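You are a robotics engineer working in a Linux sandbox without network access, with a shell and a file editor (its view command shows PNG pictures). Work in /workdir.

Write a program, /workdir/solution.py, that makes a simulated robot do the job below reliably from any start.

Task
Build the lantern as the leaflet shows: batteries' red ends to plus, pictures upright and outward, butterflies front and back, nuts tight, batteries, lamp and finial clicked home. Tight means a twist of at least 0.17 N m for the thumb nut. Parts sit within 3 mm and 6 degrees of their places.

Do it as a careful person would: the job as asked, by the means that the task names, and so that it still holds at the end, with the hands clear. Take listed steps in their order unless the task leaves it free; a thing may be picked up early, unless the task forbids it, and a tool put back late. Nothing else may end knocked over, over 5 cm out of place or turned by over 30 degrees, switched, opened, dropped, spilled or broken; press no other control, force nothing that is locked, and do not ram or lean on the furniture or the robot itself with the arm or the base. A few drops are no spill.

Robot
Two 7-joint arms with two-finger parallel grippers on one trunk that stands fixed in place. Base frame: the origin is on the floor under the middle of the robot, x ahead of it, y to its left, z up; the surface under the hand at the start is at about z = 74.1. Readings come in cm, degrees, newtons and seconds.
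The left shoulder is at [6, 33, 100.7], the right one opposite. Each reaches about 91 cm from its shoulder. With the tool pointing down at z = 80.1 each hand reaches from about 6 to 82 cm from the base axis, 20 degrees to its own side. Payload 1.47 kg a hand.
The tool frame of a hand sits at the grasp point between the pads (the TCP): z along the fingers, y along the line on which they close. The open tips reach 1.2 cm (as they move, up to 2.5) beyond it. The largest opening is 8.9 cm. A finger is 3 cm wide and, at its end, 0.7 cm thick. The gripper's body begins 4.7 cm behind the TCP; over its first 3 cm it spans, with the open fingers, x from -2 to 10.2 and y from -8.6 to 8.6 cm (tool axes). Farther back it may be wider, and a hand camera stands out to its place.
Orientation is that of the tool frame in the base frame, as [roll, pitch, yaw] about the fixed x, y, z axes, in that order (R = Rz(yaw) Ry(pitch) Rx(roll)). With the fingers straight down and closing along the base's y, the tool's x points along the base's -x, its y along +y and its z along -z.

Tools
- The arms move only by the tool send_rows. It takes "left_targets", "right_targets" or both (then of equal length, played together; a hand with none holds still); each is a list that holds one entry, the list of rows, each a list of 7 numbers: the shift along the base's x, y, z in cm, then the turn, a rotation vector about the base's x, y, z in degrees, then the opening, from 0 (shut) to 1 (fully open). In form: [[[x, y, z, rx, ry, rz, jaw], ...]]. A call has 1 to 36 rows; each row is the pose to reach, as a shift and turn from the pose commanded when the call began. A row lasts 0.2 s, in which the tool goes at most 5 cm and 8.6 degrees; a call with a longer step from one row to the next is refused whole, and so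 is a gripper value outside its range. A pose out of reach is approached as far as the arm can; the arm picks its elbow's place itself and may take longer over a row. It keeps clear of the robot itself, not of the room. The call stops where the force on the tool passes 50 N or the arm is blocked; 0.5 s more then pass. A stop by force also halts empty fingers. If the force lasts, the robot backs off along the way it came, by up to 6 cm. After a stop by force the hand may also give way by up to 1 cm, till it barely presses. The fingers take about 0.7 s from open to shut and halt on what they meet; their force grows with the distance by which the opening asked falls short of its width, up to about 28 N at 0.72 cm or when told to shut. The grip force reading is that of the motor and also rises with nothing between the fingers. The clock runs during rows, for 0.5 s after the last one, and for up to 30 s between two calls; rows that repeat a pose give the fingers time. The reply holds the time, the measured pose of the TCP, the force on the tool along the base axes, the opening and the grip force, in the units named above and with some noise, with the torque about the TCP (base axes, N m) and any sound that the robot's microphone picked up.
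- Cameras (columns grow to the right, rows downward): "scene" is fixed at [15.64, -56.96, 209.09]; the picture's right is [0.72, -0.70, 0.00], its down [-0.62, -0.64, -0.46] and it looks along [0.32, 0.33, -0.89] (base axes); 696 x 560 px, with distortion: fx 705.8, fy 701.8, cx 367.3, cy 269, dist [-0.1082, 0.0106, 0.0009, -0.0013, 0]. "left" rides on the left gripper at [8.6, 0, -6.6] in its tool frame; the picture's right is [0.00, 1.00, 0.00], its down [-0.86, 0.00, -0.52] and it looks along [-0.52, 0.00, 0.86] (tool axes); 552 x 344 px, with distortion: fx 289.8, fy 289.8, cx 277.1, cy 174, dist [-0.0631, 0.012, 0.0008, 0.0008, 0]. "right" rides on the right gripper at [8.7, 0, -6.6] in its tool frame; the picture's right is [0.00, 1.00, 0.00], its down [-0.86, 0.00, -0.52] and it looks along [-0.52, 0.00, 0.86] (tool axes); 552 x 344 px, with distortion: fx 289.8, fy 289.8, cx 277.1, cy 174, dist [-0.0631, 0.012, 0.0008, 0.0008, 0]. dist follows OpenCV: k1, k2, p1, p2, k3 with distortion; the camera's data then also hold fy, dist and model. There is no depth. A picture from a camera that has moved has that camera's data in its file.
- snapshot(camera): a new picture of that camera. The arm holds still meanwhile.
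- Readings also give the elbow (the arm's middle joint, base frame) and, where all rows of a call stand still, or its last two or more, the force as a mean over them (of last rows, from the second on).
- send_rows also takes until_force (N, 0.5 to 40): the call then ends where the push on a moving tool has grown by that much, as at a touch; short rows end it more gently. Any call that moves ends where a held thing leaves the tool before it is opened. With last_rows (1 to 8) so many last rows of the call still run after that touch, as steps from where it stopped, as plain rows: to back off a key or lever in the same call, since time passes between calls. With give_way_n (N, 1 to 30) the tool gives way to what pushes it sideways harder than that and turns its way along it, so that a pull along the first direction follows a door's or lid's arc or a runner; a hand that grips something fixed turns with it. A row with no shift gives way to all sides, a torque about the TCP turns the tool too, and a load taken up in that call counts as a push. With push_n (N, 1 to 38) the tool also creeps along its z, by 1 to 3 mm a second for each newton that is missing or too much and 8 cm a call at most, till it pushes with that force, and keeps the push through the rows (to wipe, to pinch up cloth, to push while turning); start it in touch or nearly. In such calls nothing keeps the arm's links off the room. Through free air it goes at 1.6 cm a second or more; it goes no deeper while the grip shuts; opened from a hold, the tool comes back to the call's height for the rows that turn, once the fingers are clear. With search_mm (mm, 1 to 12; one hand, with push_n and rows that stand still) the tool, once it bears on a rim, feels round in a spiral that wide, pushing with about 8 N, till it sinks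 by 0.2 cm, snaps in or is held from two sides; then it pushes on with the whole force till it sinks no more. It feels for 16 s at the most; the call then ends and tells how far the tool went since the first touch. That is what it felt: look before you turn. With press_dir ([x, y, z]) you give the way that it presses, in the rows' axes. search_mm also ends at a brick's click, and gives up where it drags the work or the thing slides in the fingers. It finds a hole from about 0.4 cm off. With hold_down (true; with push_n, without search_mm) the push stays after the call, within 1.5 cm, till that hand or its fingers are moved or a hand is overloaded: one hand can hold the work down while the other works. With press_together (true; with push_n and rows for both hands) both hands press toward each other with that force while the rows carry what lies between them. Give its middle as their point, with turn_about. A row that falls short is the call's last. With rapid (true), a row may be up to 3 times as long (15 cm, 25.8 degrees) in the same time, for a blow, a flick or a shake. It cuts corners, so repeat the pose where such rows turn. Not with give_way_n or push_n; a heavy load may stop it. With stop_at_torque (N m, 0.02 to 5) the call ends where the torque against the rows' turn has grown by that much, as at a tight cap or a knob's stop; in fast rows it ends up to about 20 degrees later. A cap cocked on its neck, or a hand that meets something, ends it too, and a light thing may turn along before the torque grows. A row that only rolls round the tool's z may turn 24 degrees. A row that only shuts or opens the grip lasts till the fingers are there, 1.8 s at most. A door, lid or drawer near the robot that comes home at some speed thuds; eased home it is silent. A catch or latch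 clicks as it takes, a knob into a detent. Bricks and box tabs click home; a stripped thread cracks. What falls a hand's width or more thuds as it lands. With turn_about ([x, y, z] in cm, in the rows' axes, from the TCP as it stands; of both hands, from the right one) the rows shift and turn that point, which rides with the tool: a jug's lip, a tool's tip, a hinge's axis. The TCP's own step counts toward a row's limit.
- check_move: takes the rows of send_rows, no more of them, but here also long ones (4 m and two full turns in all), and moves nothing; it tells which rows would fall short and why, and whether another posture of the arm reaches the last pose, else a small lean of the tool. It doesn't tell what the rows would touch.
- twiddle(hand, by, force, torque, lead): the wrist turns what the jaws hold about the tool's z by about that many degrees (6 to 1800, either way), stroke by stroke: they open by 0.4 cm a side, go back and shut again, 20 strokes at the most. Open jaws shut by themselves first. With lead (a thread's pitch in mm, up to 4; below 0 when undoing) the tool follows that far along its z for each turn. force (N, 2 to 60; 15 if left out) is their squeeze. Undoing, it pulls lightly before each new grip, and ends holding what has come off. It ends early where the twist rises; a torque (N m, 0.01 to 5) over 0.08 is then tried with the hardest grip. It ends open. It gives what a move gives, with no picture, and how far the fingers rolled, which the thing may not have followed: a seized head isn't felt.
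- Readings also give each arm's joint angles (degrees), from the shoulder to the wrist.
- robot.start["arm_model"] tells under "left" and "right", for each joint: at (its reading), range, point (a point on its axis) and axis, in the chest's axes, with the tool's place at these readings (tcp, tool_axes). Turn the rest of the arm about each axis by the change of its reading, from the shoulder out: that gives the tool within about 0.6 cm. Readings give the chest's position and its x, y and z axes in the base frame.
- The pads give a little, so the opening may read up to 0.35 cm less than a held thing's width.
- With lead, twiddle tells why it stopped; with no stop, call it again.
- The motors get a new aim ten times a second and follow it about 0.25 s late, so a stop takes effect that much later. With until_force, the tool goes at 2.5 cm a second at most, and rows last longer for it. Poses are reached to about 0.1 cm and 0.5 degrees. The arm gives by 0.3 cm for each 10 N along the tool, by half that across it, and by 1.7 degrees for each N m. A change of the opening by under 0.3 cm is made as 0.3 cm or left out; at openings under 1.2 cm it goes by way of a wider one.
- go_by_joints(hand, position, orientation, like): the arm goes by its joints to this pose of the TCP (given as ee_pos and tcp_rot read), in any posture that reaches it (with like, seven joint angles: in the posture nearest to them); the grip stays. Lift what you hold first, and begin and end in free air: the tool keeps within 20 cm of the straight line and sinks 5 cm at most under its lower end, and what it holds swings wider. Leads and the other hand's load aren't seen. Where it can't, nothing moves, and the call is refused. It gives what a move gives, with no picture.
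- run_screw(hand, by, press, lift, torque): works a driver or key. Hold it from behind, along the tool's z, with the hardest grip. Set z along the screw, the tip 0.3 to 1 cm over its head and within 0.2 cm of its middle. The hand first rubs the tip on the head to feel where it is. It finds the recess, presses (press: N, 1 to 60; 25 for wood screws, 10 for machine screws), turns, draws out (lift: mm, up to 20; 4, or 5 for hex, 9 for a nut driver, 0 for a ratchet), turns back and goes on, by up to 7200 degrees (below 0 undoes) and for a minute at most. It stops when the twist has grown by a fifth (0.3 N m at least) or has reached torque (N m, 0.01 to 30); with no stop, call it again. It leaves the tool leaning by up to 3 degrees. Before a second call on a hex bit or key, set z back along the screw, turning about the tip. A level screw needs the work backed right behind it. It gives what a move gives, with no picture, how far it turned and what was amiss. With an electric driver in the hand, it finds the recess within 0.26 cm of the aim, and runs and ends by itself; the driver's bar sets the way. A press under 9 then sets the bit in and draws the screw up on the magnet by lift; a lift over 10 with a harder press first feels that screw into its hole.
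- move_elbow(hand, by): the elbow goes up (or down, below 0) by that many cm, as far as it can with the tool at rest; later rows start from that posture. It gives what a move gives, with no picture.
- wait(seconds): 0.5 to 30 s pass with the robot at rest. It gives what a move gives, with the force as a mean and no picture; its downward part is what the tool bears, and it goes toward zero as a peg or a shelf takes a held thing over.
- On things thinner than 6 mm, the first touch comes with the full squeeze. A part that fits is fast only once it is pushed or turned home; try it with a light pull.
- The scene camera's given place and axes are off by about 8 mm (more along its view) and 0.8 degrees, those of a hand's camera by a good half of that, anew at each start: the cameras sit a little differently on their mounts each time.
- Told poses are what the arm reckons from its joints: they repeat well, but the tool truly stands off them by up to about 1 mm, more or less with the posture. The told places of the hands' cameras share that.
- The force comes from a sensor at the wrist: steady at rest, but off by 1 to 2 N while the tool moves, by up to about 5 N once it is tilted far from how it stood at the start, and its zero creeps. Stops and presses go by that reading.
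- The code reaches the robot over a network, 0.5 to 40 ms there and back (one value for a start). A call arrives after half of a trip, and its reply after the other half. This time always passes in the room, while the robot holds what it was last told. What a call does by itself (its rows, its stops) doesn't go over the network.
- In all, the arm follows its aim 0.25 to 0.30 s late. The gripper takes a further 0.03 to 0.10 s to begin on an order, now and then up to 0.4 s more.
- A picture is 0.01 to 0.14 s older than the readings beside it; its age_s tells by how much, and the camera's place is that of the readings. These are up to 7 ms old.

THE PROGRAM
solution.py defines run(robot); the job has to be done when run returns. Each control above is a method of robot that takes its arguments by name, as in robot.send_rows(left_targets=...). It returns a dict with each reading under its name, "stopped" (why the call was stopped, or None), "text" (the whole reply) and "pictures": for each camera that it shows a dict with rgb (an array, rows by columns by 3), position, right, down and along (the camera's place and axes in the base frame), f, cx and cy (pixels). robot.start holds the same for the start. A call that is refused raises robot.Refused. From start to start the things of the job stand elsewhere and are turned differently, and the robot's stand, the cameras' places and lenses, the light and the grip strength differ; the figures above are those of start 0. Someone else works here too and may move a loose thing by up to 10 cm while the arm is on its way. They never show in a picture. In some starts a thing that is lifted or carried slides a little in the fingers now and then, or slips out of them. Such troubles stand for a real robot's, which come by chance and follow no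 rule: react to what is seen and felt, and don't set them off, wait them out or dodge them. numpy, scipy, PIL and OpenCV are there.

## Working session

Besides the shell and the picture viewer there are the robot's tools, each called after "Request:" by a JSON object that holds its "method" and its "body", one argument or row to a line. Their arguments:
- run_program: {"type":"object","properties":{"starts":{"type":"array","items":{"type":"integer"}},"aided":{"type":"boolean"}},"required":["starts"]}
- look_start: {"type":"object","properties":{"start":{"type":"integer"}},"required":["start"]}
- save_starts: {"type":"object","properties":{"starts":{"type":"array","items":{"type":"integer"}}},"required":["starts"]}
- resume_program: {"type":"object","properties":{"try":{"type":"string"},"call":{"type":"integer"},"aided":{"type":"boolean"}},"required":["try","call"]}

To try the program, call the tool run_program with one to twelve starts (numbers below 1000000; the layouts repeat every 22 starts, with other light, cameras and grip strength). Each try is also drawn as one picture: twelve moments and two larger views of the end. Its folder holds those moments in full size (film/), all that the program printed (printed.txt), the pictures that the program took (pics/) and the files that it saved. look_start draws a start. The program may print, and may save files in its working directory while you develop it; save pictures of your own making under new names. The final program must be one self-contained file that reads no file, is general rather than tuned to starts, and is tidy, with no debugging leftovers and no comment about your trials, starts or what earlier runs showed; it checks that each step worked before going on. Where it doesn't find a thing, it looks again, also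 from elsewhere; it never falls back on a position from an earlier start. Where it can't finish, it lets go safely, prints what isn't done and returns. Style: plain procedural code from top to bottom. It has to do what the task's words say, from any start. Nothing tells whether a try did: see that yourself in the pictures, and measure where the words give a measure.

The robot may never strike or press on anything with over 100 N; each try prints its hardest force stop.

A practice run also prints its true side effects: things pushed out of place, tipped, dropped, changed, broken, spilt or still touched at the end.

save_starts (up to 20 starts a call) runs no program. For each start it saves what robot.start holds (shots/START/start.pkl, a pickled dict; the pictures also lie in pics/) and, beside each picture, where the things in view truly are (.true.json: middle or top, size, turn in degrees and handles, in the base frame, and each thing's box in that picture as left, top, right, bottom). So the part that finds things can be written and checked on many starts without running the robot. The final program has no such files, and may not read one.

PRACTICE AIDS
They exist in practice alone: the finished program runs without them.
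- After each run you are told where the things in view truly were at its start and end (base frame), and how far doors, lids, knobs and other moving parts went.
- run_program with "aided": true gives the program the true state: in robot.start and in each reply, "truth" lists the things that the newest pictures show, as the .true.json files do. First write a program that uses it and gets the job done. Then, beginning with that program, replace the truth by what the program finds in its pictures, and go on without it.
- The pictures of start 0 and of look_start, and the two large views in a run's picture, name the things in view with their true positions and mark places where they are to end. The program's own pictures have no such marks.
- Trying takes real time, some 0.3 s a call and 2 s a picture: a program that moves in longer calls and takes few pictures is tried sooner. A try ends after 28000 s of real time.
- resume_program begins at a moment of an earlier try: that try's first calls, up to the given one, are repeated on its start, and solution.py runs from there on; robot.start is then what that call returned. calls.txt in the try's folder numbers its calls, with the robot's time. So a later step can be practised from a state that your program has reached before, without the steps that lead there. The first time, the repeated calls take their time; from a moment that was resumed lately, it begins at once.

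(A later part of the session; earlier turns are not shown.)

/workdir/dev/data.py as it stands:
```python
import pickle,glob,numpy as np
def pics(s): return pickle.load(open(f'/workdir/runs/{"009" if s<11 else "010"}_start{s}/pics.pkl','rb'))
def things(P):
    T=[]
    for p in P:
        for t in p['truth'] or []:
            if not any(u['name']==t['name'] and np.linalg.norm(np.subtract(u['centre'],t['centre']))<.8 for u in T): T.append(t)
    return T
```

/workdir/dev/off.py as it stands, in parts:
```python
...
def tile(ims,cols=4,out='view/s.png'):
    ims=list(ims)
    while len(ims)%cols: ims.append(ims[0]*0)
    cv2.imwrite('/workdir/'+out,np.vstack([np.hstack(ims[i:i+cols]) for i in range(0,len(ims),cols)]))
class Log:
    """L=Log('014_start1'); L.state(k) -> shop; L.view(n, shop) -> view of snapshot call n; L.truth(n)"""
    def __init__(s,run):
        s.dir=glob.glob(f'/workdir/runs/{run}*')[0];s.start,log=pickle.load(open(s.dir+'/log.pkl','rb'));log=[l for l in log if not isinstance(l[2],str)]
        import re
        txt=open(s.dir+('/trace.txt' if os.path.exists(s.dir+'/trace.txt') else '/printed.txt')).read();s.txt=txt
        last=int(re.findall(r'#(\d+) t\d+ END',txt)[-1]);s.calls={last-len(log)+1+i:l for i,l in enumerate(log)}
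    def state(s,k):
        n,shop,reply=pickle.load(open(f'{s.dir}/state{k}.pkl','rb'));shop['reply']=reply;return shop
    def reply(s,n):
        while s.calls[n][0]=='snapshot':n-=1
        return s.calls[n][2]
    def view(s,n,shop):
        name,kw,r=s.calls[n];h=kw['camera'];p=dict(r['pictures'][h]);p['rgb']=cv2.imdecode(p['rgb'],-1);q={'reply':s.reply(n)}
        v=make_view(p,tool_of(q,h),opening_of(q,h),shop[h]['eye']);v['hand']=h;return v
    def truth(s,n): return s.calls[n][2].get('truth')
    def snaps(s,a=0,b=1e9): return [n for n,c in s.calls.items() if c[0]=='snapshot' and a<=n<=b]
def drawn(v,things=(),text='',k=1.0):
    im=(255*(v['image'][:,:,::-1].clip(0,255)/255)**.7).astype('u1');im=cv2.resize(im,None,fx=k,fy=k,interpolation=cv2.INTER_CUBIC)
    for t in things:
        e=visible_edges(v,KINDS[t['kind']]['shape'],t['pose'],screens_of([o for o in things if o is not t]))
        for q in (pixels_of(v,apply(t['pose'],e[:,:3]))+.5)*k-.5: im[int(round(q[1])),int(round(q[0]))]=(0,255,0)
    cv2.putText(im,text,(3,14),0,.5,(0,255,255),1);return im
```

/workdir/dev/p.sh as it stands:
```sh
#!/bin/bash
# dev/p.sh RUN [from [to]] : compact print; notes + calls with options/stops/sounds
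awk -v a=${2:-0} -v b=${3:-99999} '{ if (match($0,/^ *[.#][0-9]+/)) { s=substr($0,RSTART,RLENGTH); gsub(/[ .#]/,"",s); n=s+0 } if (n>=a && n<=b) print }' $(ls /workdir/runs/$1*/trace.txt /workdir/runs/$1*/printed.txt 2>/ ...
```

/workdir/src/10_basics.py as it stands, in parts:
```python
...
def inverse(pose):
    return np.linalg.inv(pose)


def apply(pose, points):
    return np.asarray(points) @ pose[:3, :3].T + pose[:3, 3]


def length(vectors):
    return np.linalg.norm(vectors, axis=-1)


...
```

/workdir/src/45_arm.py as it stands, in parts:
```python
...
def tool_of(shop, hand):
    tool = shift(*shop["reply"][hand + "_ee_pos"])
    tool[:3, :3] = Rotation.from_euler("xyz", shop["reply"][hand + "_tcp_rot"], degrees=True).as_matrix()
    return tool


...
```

```bash
cd /workdir; cat > /tmp/a.py <<'E'
exec(open('/workdir/dev/off.py').read())
for s in (3,7,10):
  L=Log(f'017_start{s}')
  for n,c in L.calls.items():
    if 'stop_at_torque' in c[1]:
        p=np.array(c[2]['right_ee_pos'][:2]);out=[]
        for m in (n-7,n-5,n-3,n+3):
            T=L.truth(m);nut=[t for t in T if 'nut' in t['name'] and length(t['centre'][:2]-p)<2];b=[t for t in T if 'base' in t['name']]
            out.append((m,[(t['yaw'],t['foot_top_z'][0],t['tilt']) for t in nut],[(t['yaw'],*t['centre'][:2]) for t in b]))
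        print(s,*out)
E
python /tmp/a.py; PAT=. dev/p.sh 017_start9 285 304;  PAT=. dev/p.sh 017_start12 248 266; PAT=. dev/p.sh 017_start12 275 290
```

```text
3 (362, [(-35.0, 86.2, 0)], [(-46.0, 39.6, -4.2)]) (364, [(-40.0, 85.9, 0)], [(-46.0, 39.5, -4.2)]) (366, [(128.0, 85.9, 0)], [(-46.0, 39.5, -4.3)]) (372, [(147.0, 85.9, 0)], [(-46.0, 39.5, -4.3)])
3 (390, [], [(-47.0, 39.5, -4.6)]) (392, [], [(-47.0, 39.5, -4.6)]) (394, [], [(-48.0, 39.5, -4.6)]) (400, [], [(-47.0, 39.5, -4.6)])
3 (418, [], [(-47.0, 39.5, -4.6)]) (420, [], [(-48.0, 39.5, -4.6)]) (422, [], [(-48.0, 39.5, -4.6)]) (428, [], [(-48.0, 39.5, -4.6)])
3 (446, [], [(-48.0, 39.5, -4.6)]) (448, [], [(-48.0, 39.6, -4.6)]) (450, [], [(-48.0, 39.5, -4.5)]) (456, [], [(-48.0, 39.5, -4.5)])
7 (364, [], [(-135.0, 42.1, 2.4)]) (366, [], [(-135.0, 42.1, 2.4)]) (368, [], [(-135.0, 42.1, 2.5)]) (374, [], [(-135.0, 42.1, 2.5)])
7 (392, [], [(-135.0, 42.0, 2.4)]) (394, [], [(-135.0, 41.9, 2.4)]) (396, [], [(-136.0, 41.9, 2.2)]) (402, [], [(-137.0, 41.9, 2.1)])
7 (419, [(-172.0, 85.0, 0)], [(-139.0, 41.7, 2.1)]) (421, [(17.0, 84.7, 0)], [(-141.0, 41.3, 2.1)]) (423, [(-73.0, 84.7, 0)], [(-141.0, 41.3, 2.1)]) (429, [(-54.0, 84.7, 0)], [(-141.0, 41.3, 2.1)])
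7 (465, [], [(-141.0, 41.3, 2.0)]) (467, [], [(-141.0, 41.3, 2.1)]) (469, [], [(-142.0, 41.3, 2.0)]) (475, [], [(-142.0, 41.3, 2.0)])
10 (361, [], [(134.0, 42.2, -2.3)]) (363, [], [(133.0, 42.2, -2.3)]) (365, [], [(133.0, 42.2, -2.3)]) (371, [], [(133.0, 42.2, -2.3)])
10 (388, [(-152.0, 86.6, 0)], [(133.0, 42.2, -2.3)]) (390, [(-156.0, 86.3, 0)], [(133.0, 42.3, -2.2)]) (392, [(11.0, 86.2, 0)], [(133.0, 42.3, -2.2)]) (398, [(29.0, 86.2, 0)], [(133.0, 42.3, -2.2)])
10 (416, [], [(132.0, 42.1, -2.2)]) (418, [], [(132.0, 42.1, -2.2)]) (420, [], [(132.0, 42.0, -2.2)]) (426, [], [(132.0, 42.0, -2.2)])
10 (462, [], [(131.0, 41.9, -2.2)]) (464, [], [(131.0, 41.8, -2.3)]) (466, [], [(131.0, 41.8, -2.3)]) (472, [], [(131.0, 41.8, -2.3)])
   .285 go_b l  [39.84 -17.88 98.04] F [1.3 0.1 0.1] T [0.03 0.2 -0.04] o 7.84
   .286 send l  [40.03 -17.78 85.76] F [1.3 -0.1 0.3] T [0.04 0.21 -0.03] o 7.84
#287 t437 load butterfly 0.82 [-0.03 -0.03 0.19 0.61 2.04 0.19]
   .288 send l {'until_force': 8} [39.83 -17.97 83.48] F [1.1 0 -0.1] T [0.04 0.18 -0.03] o 7.84
   .289 send l {'until_force': 4} [39.91 -17.99 82.5] F [1.1 0.6 3.0] T [0.01 0.21 -0.03] o 7.84
   .290 send l  [39.91 -17.98 82.3] F [0.9 0 0.1] T [0.04 0.14 -0.01] o 8.32
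   .291 send l  [39.93 -17.97 86.31] F [0.6 -0.2 -0.1] T [0.04 0.09 -0.02] o 8.32
#291 t442 plan butterfly right 5.72 0 7.8
   .292 send r  [36.0 -39.98 105.98] F [0 -0.2 -0.1] T [0.03 -0.01 0.02] o 8.88
   .293 send l  [39.86 -17.88 88.0] F [1.1 0 0.0] T [0.03 0.17 -0.02] o 8.32
   .294 go_b l  [35.98 39.98 106.01] F [0.6 0.3 0.3] T [-0.01 0.1 0.01] o 8.32
   .295 go_b r  [40.01 -18.0 89.75] F [-0.1 -0.4 -0.1] T [0.08 -0.02 0.01] o 8.88
   .297 send r  [40.0 -18.0 89.72] F [-0.3 -0.2 -0.1] T [0.04 -0.04 0.01] o 8.88
   .298 go_b r  [35.09 -26.53 95.23] F [-0.1 0.3 -0.2] T [-0.03 -0.02 0.01] o 8.88
   .300 go_b r  [31.45 -13.03 95.24] F [0.1 0 -0.1] T [0.03 0 0.01] o 8.88
   .302 send l  [36.03 39.94 106.05] F [0.5 0 0.2] T [0.04 0.09 0] o 8.88
   .303 go_b r  [35.94 -40.0 106.06] F [-0.3 -0.1 -0.2] T [0.02 -0.05 0.01] o 8.88
   .304 go_b l  [41.82 36.18 104.63] F [-0.2 0.6 -0.3] T [-0.08 0 0.02] o 8.88
   .248 send l  [33.83 2.3 92.05] F [0.4 0.4 0] T [-0.06 0.06 0.01] o 2.74
#249 t392 lantern 0.77 [0.01 -0.04 -0.07 0 0 0.2]
#249 t392 seated post 0.82 [-0.02 -0.01 0.01 0.05 0.14 -0.4]
#249 t392 === STEP 8.0 butterfly cpu 23.53
#249 t392 plan butterfly right 8.58 9.93 7.8
   .250 send r  [36.0 -40.02 106.0] F [0.5 0.4 0.2] T [-0.06 0.08 -0.02] o 8.88
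   .251 go_b l  [36.0 40.11 106.07] F [0.6 0.2 0] T [-0.01 0.11 0.01] o 2.74
   .252 go_b r  [76.92 -13.18 90.1] F [0.4 0.5 0.1] T [-0.07 0.09 -0.03] o 8.88
   .254 send r  [77.35 -13.41 86.04] F [0.7 0.9 0] T [-0.13 0.12 -0.04] o 8.88
#255 t400 near butterfly 0.42 0.4 [-0.12 0.03 -0.05 0 0 0.11]
   .256 send r {'until_force': 6} [77.43 -13.35 83.17] F [0.8 0.8 0.3] T [-0.11 0.13 -0.04] o 8.88
   .257 send r  [77.42 -13.33 83.18] F [0.8 0.9 0.3] T [-0.12 0.13 -0.05] o 7.84
   .258 send r  [77.38 -13.37 86.14] F [0.6 0.6 -0.3] T [-0.09 0.11 -0.04] o 7.84
   .259 send r  [74.43 -14.17 98.35] F [0.7 0.8 -0.2] T [-0.11 0.12 -0.04] o 7.84
   .260 go_b r  [43.73 -1.22 98.37] F [0.6 0.4 0.2] T [-0.06 0.09 0] o 7.84
   .261 send r  [43.77 -1.17 97.1] F [0.5 0.3 0.4] T [-0.05 0.08 -0.01] o 7.84
#262 t412 load butterfly 0.48 [-0.1 0.01 0.29 0.35 1.34 0.19]
#262 t412 lantern 0.61 [0.03 -0.07 0.11 0 0.0 -0.09]
#262 t412 carrier 0.63 [0 -0.04]
   .263 send r  [43.95 -1.36 94.36] F [0.4 0.4 0.2] T [-0.08 0.06 -0.02] o 7.84
#264 t414 load butterfly 0.57 [0.04 0.03 0.2 -0.04 -0.89 -0.04]
#264 t414 lantern 0.62 [-0.01 -0.02 0 0.0 0 -0.08]
#264 t414 carrier 0.65 [0 -0.03]
   .265 send r  [43.92 -1.32 94.55] F [0.5 0.3 0] T [-0.05 0.09 -0.02] o 7.84
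   .266 send r {'until_force': 6} [43.98 -1.29 93.85] F [0.5 0 1.0] T [-0.02 0.08 -0.01] o 7.84 STOP
#266 t416 touch butterfly 9.16
   .275 send r {'until_force': 6} [79.19 -3.05 82.62] F [0.9 0.8 -0.2] T [-0.09 0.12 -0.08] o 8.88
   .276 send r  [79.23 -3.05 82.75] F [0.8 1.2 1.9] T [-0.17 0.09 -0.07] o 7.84
   .277 send r  [79.22 -3.04 85.68] F [0.9 0.7 -0.8] T [-0.09 0.09 -0.07] o 7.84
   .278 send r  [75.14 -4.71 103.27] F [0.5 0.7 -0.7] T [-0.11 0.07 -0.07] o 7.84
#278 t433 REFUSED go_by_joints it found no way there; nothing moved
   .279 send r  [75.15 -4.7 108.32] F [1.0 0.8 -0.8] T [-0.09 0.11 -0.07] o 7.84
#279 t434 REFUSED go_by_joints it found no way there; nothing moved
   .280 send r  [72.39 -5.8 113.37] F [0.6 0.7 -0.2] T [-0.08 0.1 -0.05] o 7.84
#280 t435 REFUSED go_by_joints it found no way there; nothing moved
   .281 send r  [69.6 -6.93 118.29] F [0.6 1.0 -0.2] T [-0.12 0.09 -0.09] o 7.84
#281 t437 REFUSED go_by_joints it found no way there; nothing moved
#281 t437 TROUBLE no free way was found
Traceback (most recent call last):
  File "solution.py", line 1325, in build
    if build_in(shop, todo[0]):
       ~~~~~~~~^^^^^^^^^^^^^^^
  File "solution.py", line 1262, in build_in
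    line_up(shop, hand, step, seat)
    ~~~~~~~^^^^^^^^^^^^^^^^^^^^^^^^
  File "solution.py", line 1232, in line_up
    go_to(shop, hand, over(step["heights"][0]))
    ~~~~~^^^^^^^^^^^^^^^^^^^^^^^^^^^^^^^^^^^^^^
  File "solution.py", line 959, in go_to
    travel(shop, hand, target)
    ~~~~~~^^^^^^^^^^^^^^^^^^^^
  File "solution.py", line 946, in travel
    raise RuntimeError("no free way was found")
RuntimeError: no free way was found
During handling of the above exception, another exception occurred:
Traceback (most recent call last):
  File "solution.py", line 1372, in run
    else: real_run(Spy(robot))
          ~~~~~~~~^^^^^^^^^^^^
  File "solution.py", line 1306, in run
    build(shop, steps())
    ~~~~~^^^^^^^^^^^^^^^
  File "solution.py", line 1329, in build
    recover(shop)
    ~~~~~~~^^^^^^
  File "solution.py", line 1317, in recover
    raise RuntimeError("no recovery")
RuntimeError: no recovery
#281 t437 END cpu 24.77
```

```bash
cd /workdir
cat > /tmp/a.py <<'E'
exec(open('/workdir/dev/off.py').read())
import re
for run in ['012','013','014_start0','014_start1','014_start4','014_start6','015']+[f'017_start{s}' for s in (2,3,7,9,10,12)]:
  L=Log(run);out=[];last=None
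  for n,w,k in re.findall(r'#(\d+) t\d+ (near|load) (\w+)',L.txt):
    n=int(n);h=L.calls[n][1]['camera']
    if k=='base':continue
    T=tool_of({'reply':L.reply(n+2 if w=='near' else n)},h)
    c=[t for t in L.truth(n) if k in t['name'] and 'rest' not in t['name']];c=[t for t in c if length(t['centre']-T[:3,3])<8]
    if not c: last=None if w=='near' else last;continue
    t=min(c,key=lambda t:length(t['centre']-apply(T,[0,0,3])));p=apply(inverse(T),t['centre'])
    if w=='near':last=p
    elif last is not None:
        d=p-last
        if abs(d[0])>.17 or abs(d[2])>.15 or (t['tilt'] not in(0,90)):out.append(f"{n}{k[:4]} {np.round(d,2)} t{t['tilt']}")
  print(run,*out,sep=' | ')
  for n,c in L.calls.items():
    if 'left the tool' in c[2]['text']:
        m=max(m for m in range(n-8,n) if m in L.calls and 'until_force' in L.calls[m][1])+1
        print('   slip after',round(c[2]['time_s']-L.calls[m][2]['time_s'],1))
E
python /tmp/a.py
```

```text
012 | 84batt [ 0.   -0.19  0.07] t2 | 86batt [-0.02 -0.17  0.05] t2 | 112batt [-0.07  0.01  0.04] t1
   slip after 3.2
013 | 188shad [ 0.01 -0.02  0.03] t1 | 209post [ 0.04 -0.01  0.03] t1 | 227post [ 0.05  0.02 -0.05] t1 | 351post [-0.03 -0.08  0.32] t90
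   slip after 3.0
   slip after 2.8
014_start0 | 83batt [ 0.07 -0.19 -0.11] t1 | 85batt [ 0.04 -0.18 -0.07] t2 | 106batt [ 0.03 -0.07 -0.06] t1 | 124batt [ 0.    0.   -0.09] t9 | 126batt [-0.01  0.05 -0.09] t9 | 151lamp [-0.13 -0.13 -0.03] t1 | 208post [ 0.1  -0.05 -0.07] t1
014_start1 | 85batt [-0.02  0.1  -0.03] t1 | 87batt [ 0.05  0.1  -0.05] t1 | 109batt [-0.18 -0.    0.08] t5 | 111batt [-0.32 -0.02 -0.04] t5 | 134lamp [0.01 0.09 0.09] t1 | 153shad [-0.2  -0.03 -0.38] t0 | 155shad [-0.2  -0.02 -0.35] t1 | 228post [-0.05  0.   -0.04] t1 | 246butt [-0.11  0.06  0.08] t2
014_start4 | 121batt [-0.05 -0.07 -0.07] t5 | 139batt [-0.02  0.16  0.01] t9 | 141batt [-0.07  0.14 -0.  ] t8 | 176batt [0.1  0.07 0.01] t65 | 178batt [ 0.15  0.14 -0.01] t66 | 222shad [0.02 0.02 0.01] t1 | 261post [ 0.03  0.01 -0.04] t1
   slip after 6.3
014_start6 | 85batt [-0.04  0.02 -0.04] t1 | 87batt [ 0.07  0.03 -0.03] t1 | 108batt [-0.2  -0.12 -0.02] t1 | 110batt [-0.2  -0.13 -0.07] t2 | 166shad [ 0.04 -0.11 -0.07] t1 | 186post [-0.15  0.24 -0.01] t1 | 241post [ 0.04  0.07 -0.04] t1 | 260butt [-0.03 -0.05  0.01] t2
015 | 265tuli [0.06 0.   0.07] t1 | 285butt [-0.09  0.    0.07] t1 | 287butt [-0.13 -0.06  0.09] t1 | 304tuli [-0.    0.08  0.04] t2 | 306tuli [-0.05 -0.01  0.1 ] t1 | 374nut [ 0.27  0.11 -0.02] t0 | 376nut [0.32 0.14 0.02] t0
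   slip after 5.5
   slip after 1.4
017_start2 | 127batt [-0.01 -0.07 -0.1 ] t137 | 143batt [-0.17  0.11 -0.04] t136 | 145batt [-0.14  0.09 -0.07] t136 | 168lamp [-0.09  0.03 -0.03] t1 | 271post [-0.03 -0.11 -0.05] t180 | 291post [-0.07  0.08 -0.06] t1 | 309butt [ 0.04  0.12 -0.07] t4 | 328tuli [ 0.03 -0.16  0.  ] t3 | 347butt [-0.03 -0.05  0.02] t2
017_start3 | 86batt [0.04 0.07 0.01] t1 | 88batt [0.04 0.07 0.  ] t1 | 123batt [-0.05 -0.01  0.05] t72 | 125batt [-0.09 -0.01  0.02] t72 | 170shad [-0.06  0.03  0.06] t1 | 189post [-0.02  0.04  0.04] t1 | 225post [ 0.03 -0.08 -0.03] t1 | 243post [-0.04  0.16 -0.07] t1 | 261butt [ 0.02 -0.01 -0.04] t3 | 280tuli [-0.03 -0.1  -0.09] t3 | 299butt [-0.01  0.06 -0.05] t2 | 301butt [0.04 0.06 0.  ] t1 | 318tuli [ 0.01 -0.08 -0.1 ] t3
017_start7 | 85batt [ 0.   -0.05 -0.06] t1 | 87batt [-0.05 -0.03 -0.07] t2 | 107batt [ 0.02 -0.07 -0.03] t1 | 123batt [-0.03 -0.01 -0.04] t9 | 125batt [-0.02  0.03 -0.07] t9 | 148lamp [-0.04 -0.01 -0.11] t1 | 170shad [ 0.09 -0.    0.01] t1 | 172shad [0.06 0.03 0.02] t1 | 191post [ 0.07  0.04 -0.05] t1 | 263butt [0.   0.06 0.04] t2 | 265butt [-0.06  0.01  0.02] t1 | 283tuli [ 0.05 -0.01  0.  ] t1 | 302butt [0.04 0.02 0.02] t1 | 304butt [-0.02 -0.05 -0.03] t1 | 321tuli [-0.09  0.09  0.05] t3 | 323tuli [-0.09 -0.01 -0.01] t1 | 341fram [ 0.24 -0.18  0.  ] t1
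017_start9 | 87batt [-0.1  -0.05  0.  ] t2 | 112batt [-0.02 -0.04  0.  ] t1 | 154shad [0.01 0.01 0.01] t1 | 231post [ 0.01  0.03 -0.16] t1 | 249butt [ 0.03 -0.12 -0.05] t1 | 270tuli [ 0.04 -0.17 -0.09] t1 | 287butt [ 0.05  0.06 -0.02] t3
017_start10 | 83batt [0.03 0.02 0.01] t1 | 85batt [-0.   -0.01 -0.06] t1 | 105batt [ 0.03 -0.14 -0.  ] t1 | 121batt [0.09 0.11 0.02] t9 | 123batt [ 0.03  0.09 -0.05] t9 | 146lamp [ 0.    0.07 -0.04] t1 | 186post [ 0.01 -0.05 -0.04] t1 | 204post [-0.13  0.12  0.31] t0 | 258butt [0.18 0.15 0.02] t2 | 260butt [0.17 0.16 0.07] t1 | 296butt [ 0.05 -0.02  0.05] t3 | 317tuli [-0.03 -0.08  0.44] t2 | 319tuli [-0.13 -0.09  0.39] t0 | 384nut [ 0.06 -0.   -0.04] t1 | 483roof [ 0.01  0.05 -0.05] t1
017_start12 | 84batt [-0.03 -0.28  0.03] t1 | 100batt [ 0.05 -0.07  0.03] t9 | 102batt [ 0.13 -0.04  0.03] t9 | 125batt [-0.09 -0.01  0.12] t1 | 145lamp [ 0.08 -0.25  0.04] t1 | 168shad [-0.01 -0.04  0.08] t1 | 170shad [ 0.02 -0.08  0.02] t1 | 188post [-0.19 -0.14  0.09] t1 | 206post [ 0.04 -0.03  0.09] t1 | 262butt [-0.06  0.08  0.64] t2 | 264butt [-0.02  0.04  0.71] t3
```

```bash
cd /workdir
cat > /tmp/a.py <<'E'
exec(open('/workdir/dev/off.py').read())
import re
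for run in ['012','014_start0','014_start1','014_start4','014_start6','015']+[f'017_start{s}' for s in (2,3,5,7,8,9,10,12)]:
  L=Log(run);print(run,re.findall(r'#(\d+) t\d+ (plan \w+).*\n(?:   .*\n)*?(?:#\d+ t\d+ near.*\n(?:   .*\n)*?)?#(\d+) t\d+ plan',L.txt))
E
python /tmp/a.py; PAT=. dev/p.sh 014_start4 40 75 | cut -c1-60 | paste - - | column -t -s$'\t'; PAT='^#' dev/p.sh 017_start7 429 455; PAT='^#' dev/p.sh 017_start10 426 452; PAT='^#' dev/p.sh 017_start2 235 275
```

```text
012 [('148', 'plan shade', '154')]
014_start0 [('251', 'plan butterfly', '260'), ('268', 'plan butterfly', '276'), ('284', 'plan butterfly', '292'), ('300', 'plan butterfly', '308')]
014_start1 [('253', 'plan tulip', '261'), ('269', 'plan tulip', '277'), ('285', 'plan tulip', '293'), ('301', 'plan tulip', '309')]
014_start4 [('72', 'plan battery', '79'), ('86', 'plan battery', '93'), ('303', 'plan butterfly', '311'), ('319', 'plan butterfly', '327'), ('335', 'plan butterfly', '343'), ('351', 'plan butterfly', '359')]
014_start6 [('141', 'plan shade', '146'), ('267', 'plan tulip', '276'), ('284', 'plan tulip', '290'), ('296', 'plan tulip', '302'), ('308', 'plan tulip', '314')]
015 []
017_start2 [('96', 'plan battery', '104')]
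017_start3 [('95', 'plan battery', '101')]
017_start5 []
017_start7 [('475', 'plan roof', '480')]
017_start8 []
017_start9 []
017_start10 []
017_start12 []
#429 t1044 lantern 0.59 [0.43 -0.33 0.05 0 0.0 -3.51]
#429 t1044 seated nut 0.74 [-0.01 0.04 -0.08 -0.25 0.25 0]
#429 t1044 === STEP 16.0 nut cpu 33.87
#434 t1051 near nut 0.9 0.82 [0 -0.01 0 0 0 0]
#441 t1060 load nut 0.54 [-0.07 0.02 0.06 0.01 0.1 -0.3]
#445 t1066 plan nut right 3.94 0 2.24
#452 t1079 near nut 0.77 0.74 [-0.02 0.02 0 0 0 0]
#426 t1047 lantern 0.55 [0.15 0.17 -0.11 0 0 -0.92]
#426 t1047 seated nut 0.75 [0.01 -0.02 -0.06 0.08 0.11 0]
#426 t1047 === STEP 16.0 nut cpu 33.78
#431 t1053 near nut 0.79 0.7 [0.01 -0.04 -0.01 0 0 0]
#438 t1063 load nut 0.67 [-0.15 -0.01 0 0.0 0.3 0]
#442 t1068 plan nut right 4.2 0 2.24
#449 t1078 near nut 0.89 0.76 [-0.02 -0.02 -0.01 0 0 0]
#246 t369 near post 0.72 0.78 [-0.03 0.02 -0.01 0 0 -0.12]
#253 t380 load post 0.82 [-0.02 -0.01 -0.08 0.04 0.34 -0.2]
#257 t385 plan post right 12.15 45.0 2.2
#264 t395 near post 0.77 0.84 [-0.01 0.03 -0.01 0 0.0 -0.04]
#271 t408 load post 0.87 [0.03 -0.02 0.07 0.03 -0.4 -0.24]
#271 t408 lantern 0.68 [-0.06 -0.01 -0.13 0 0.0 -0.08]
#274 t418 touch post 0.03bash: column: command not found
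```

```bash
cd /workdir; PAT='^#' dev/p.sh 014_start4 70 135; PAT='^#' dev/p.sh 017_start2 94 135;  PAT=. dev/p.sh 017_start2 226 246 | cut -c1-100 | sed -E 's/F \[.* o / o /'; cat > /tmp/a.py <<'E'
exec(open('/workdir/dev/off.py').read())
for run,k in (('014_start4','battery'),('017_start2','battery'),('017_start2','grooved post'),('017_start3','battery'),('017_start7','lantern roof'),('014_start6','amber shade')):
  L=Log(run);seen=set();out=[]
  for n in L.snaps():
    for t in L.truth(n):
        key=tuple(np.round(np.array(t['centre'])/1.5).astype(int))
        if t['name']==k and key not in seen and t['foot_top_z'][0]<75.5: seen.add(key);out.append((n,t['centre'],t['tilt']))
  print(run,k,*out)
E
python /tmp/a.py
```

```text
#72 t110 === STEP 0 battery cpu 19.76
#72 t110 plan battery right 8.06 0.06 1.4
#79 t117 near battery 0.61 0 [0 0.0 0 0.0 0 0.0]
#79 t117 plan battery right 7.32 0.15 1.4
#86 t123 near battery 0.66 0 [0 0.0 0 0.0 0 0.0]
#86 t123 plan battery right 7.18 0.21 1.4
#93 t128 near battery 0.6 0 [0 0.0 0 0.0 0 0.0]
#93 t128 plan battery right 7.44 0.32 1.4
#100 t134 near battery 0.63 0 [0 0.0 0 0.0 0 0.0]
#100 t134 plan battery right 8.26 0.37 1.4
#107 t139 near battery 0.66 0 [0 0.0 0 0.0 0 0.0]
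#114 t145 near battery 0.69 0.67 [0.01 -0.06 0.01 0 0 0.5]
#121 t152 load battery 0.52 [0.04 -0.02 0.01 0 -0.62 -0.17]
#125 t158 plan battery right 2.94 0 1.4
#132 t164 near battery 0.67 0.67 [-0.01 -0.04 0.01 0 0 -0.16]
#96 t149 lantern 0.67 [0.2 0.08 -0.01 0 0 0.88]
#96 t149 seated battery 0.81 [-0.05 0.01 0.17 -0.26 -0.26 -0.57]
#96 t149 === STEP 1.0 battery cpu 18.91
#96 t149 plan battery left 7.51 0.2 1.4
#104 t164 near battery 0.67 0.06 [-0.1 0.07 0 0 0.0 -0.19]
#104 t164 plan battery left 6.94 0.18 1.4
#120 t189 near battery 0.69 0.48 [0 0.03 0.01 0 0.0 -0.27]
#127 t200 load battery 0.48 [-0.02 0.01 0.01 0 0.31 0.03]
#131 t205 plan battery left 5.16 0 1.4
   .226 send l  [40.39 -2.9 98.7]  o 2.2
#227 t341 load post 0.78 [-0.07 0 -0.02 -0.06 -0.13 0.16]
#227 t341 lantern 0.67 [-0.06 -0.01 -0.04 0 0 -0.24]
   .228 send l  [40.33 -3.04 98.6]  o 2.2
   .229 send l {'until_force': 6} [40.35 -2.97 85.67]  o 2.2
   .230 send l {'until_force': 5} [40.31 -3.01 84.99]  o 2.2 STO
#230 t351 touch post -0.12
   .231 send l  [40.35 -3.03 84.97]  o 2.72
   .232 send l  [40.35 -3.0 93.0]  o 2.72
#233 t354 lantern 0.67 [0.04 -0.01 -0.01 0 0 0.24]
#233 t354 seated post 0.71 [-0.01 -0.04 0.06 0.14 0.44 0.12]
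#233 t354 === STEP 6.0 post cpu 24.66
#233 t354 plan post left 2.64 0.1 2.2
   .234 send l  [40.36 -3.0 93.0]  o 8.88
   .235 go_b l  [62.95 27.09 90.72]  o 8.88
   .237 send l  [62.95 27.09 90.72]  o 8.88
   .238 go_b l  [67.87 18.71 96.45]  o 8.88
   .240 go_b l  [67.81 35.8 96.44]  o 8.88
   .242 send l  [67.8 35.69 96.43]  o 8.88
   .243 go_b l  [57.59 26.28 83.96]  o 8.88
   .245 send l  [57.79 26.31 80.48]  o 3.76
#246 t369 near post 0.72 0.78 [-0.03 0.02 -0.01 0 0 -0.12]
014_start4 battery (6, [43.4, 8.2, 75.5], 0) (6, [71.3, -2.9, 75.5], 0) (130, [49.9, 4.1, 75.5], 9)
017_start2 battery (6, [70.8, 30.1, 75.0], 0) (6, [49.9, -10.0, 75.0], 0) (104, [77.0, 25.4, 75.0], 134) (134, [52.0, -7.9, 75.0], 135)
017_start2 grooved post (6, [59.1, 16.2, 78.9], 0) (6, [66.3, 13.1, 78.9], 0) (6, [67.0, 19.4, 78.9], 0) (6, [63.0, 27.2, 78.9], 0) (109, [57.6, 26.3, 75.4], 90) (262, [52.0, -11.9, 75.4], 90)
017_start3 battery (6, [40.3, 12.9, 75.0], 0) (6, [57.0, 42.2, 75.0], 0) (101, [63.4, 41.7, 75.0], 72)
017_start7 lantern roof (6, [44.3, -17.5, 75.6], 0) (480, [50.5, -14.5, 75.6], 0)
014_start6 amber shade (6, [48.3, -49.9, 75.9], 0) (146, [43.4, -46.4, 75.9], 0) (149, [40.3, -44.2, 75.9], 0)
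```

```bash
cd /workdir
PAT=. dev/p.sh 017_start2 102 110 | cut -c1-110; cat > /tmp/a.py <<'E'
exec(open('/workdir/dev/off.py').read())
L=Log('017_start9');S=L.state(10)
L2=Log('017_start5');S2=L2.state(1)
L3=Log('014_start4');S3=L3.state(0)
tile([drawn(L.view(n,S),[],str(n)) for n in (299,301)]+[drawn(L2.view(24,S2),S2['things'],'5'),drawn(L3.view(79,S3),S3['things'],'4')],2)
E
python /tmp/a.py
```

```text
   .103 send l  [70.88 29.96 79.28] F [0.3 0.4 0.3] T [-0.07 0.05 0.01] o 3.04
#104 t164 near battery 0.67 0.06 [-0.1 0.07 0 0 0.0 -0.19]
#104 t164 plan battery left 6.94 0.18 1.4
   .105 send l  [70.9 29.98 79.23] F [0.2 0.4 0.2] T [-0.06 0.02 0.01] o 8.88
   .106 send l  [70.83 29.93 89.33] F [-0.1 0 -0.5] T [0 -0.01 0] o 8.88
   .107 go_b l  [70.87 30.09 89.33] F [0 0.1 0.1] T [0 0.0 0] o 8.88
   .108 send l  [70.71 29.99 84.08] F [0.1 0.1 -0.4] T [-0.01 0 -0.01] o 8.88
   .110 send l  [70.76 29.98 84.05] F [-0.1 0 0.0] T [0 -0.01 0] o 8.88
```

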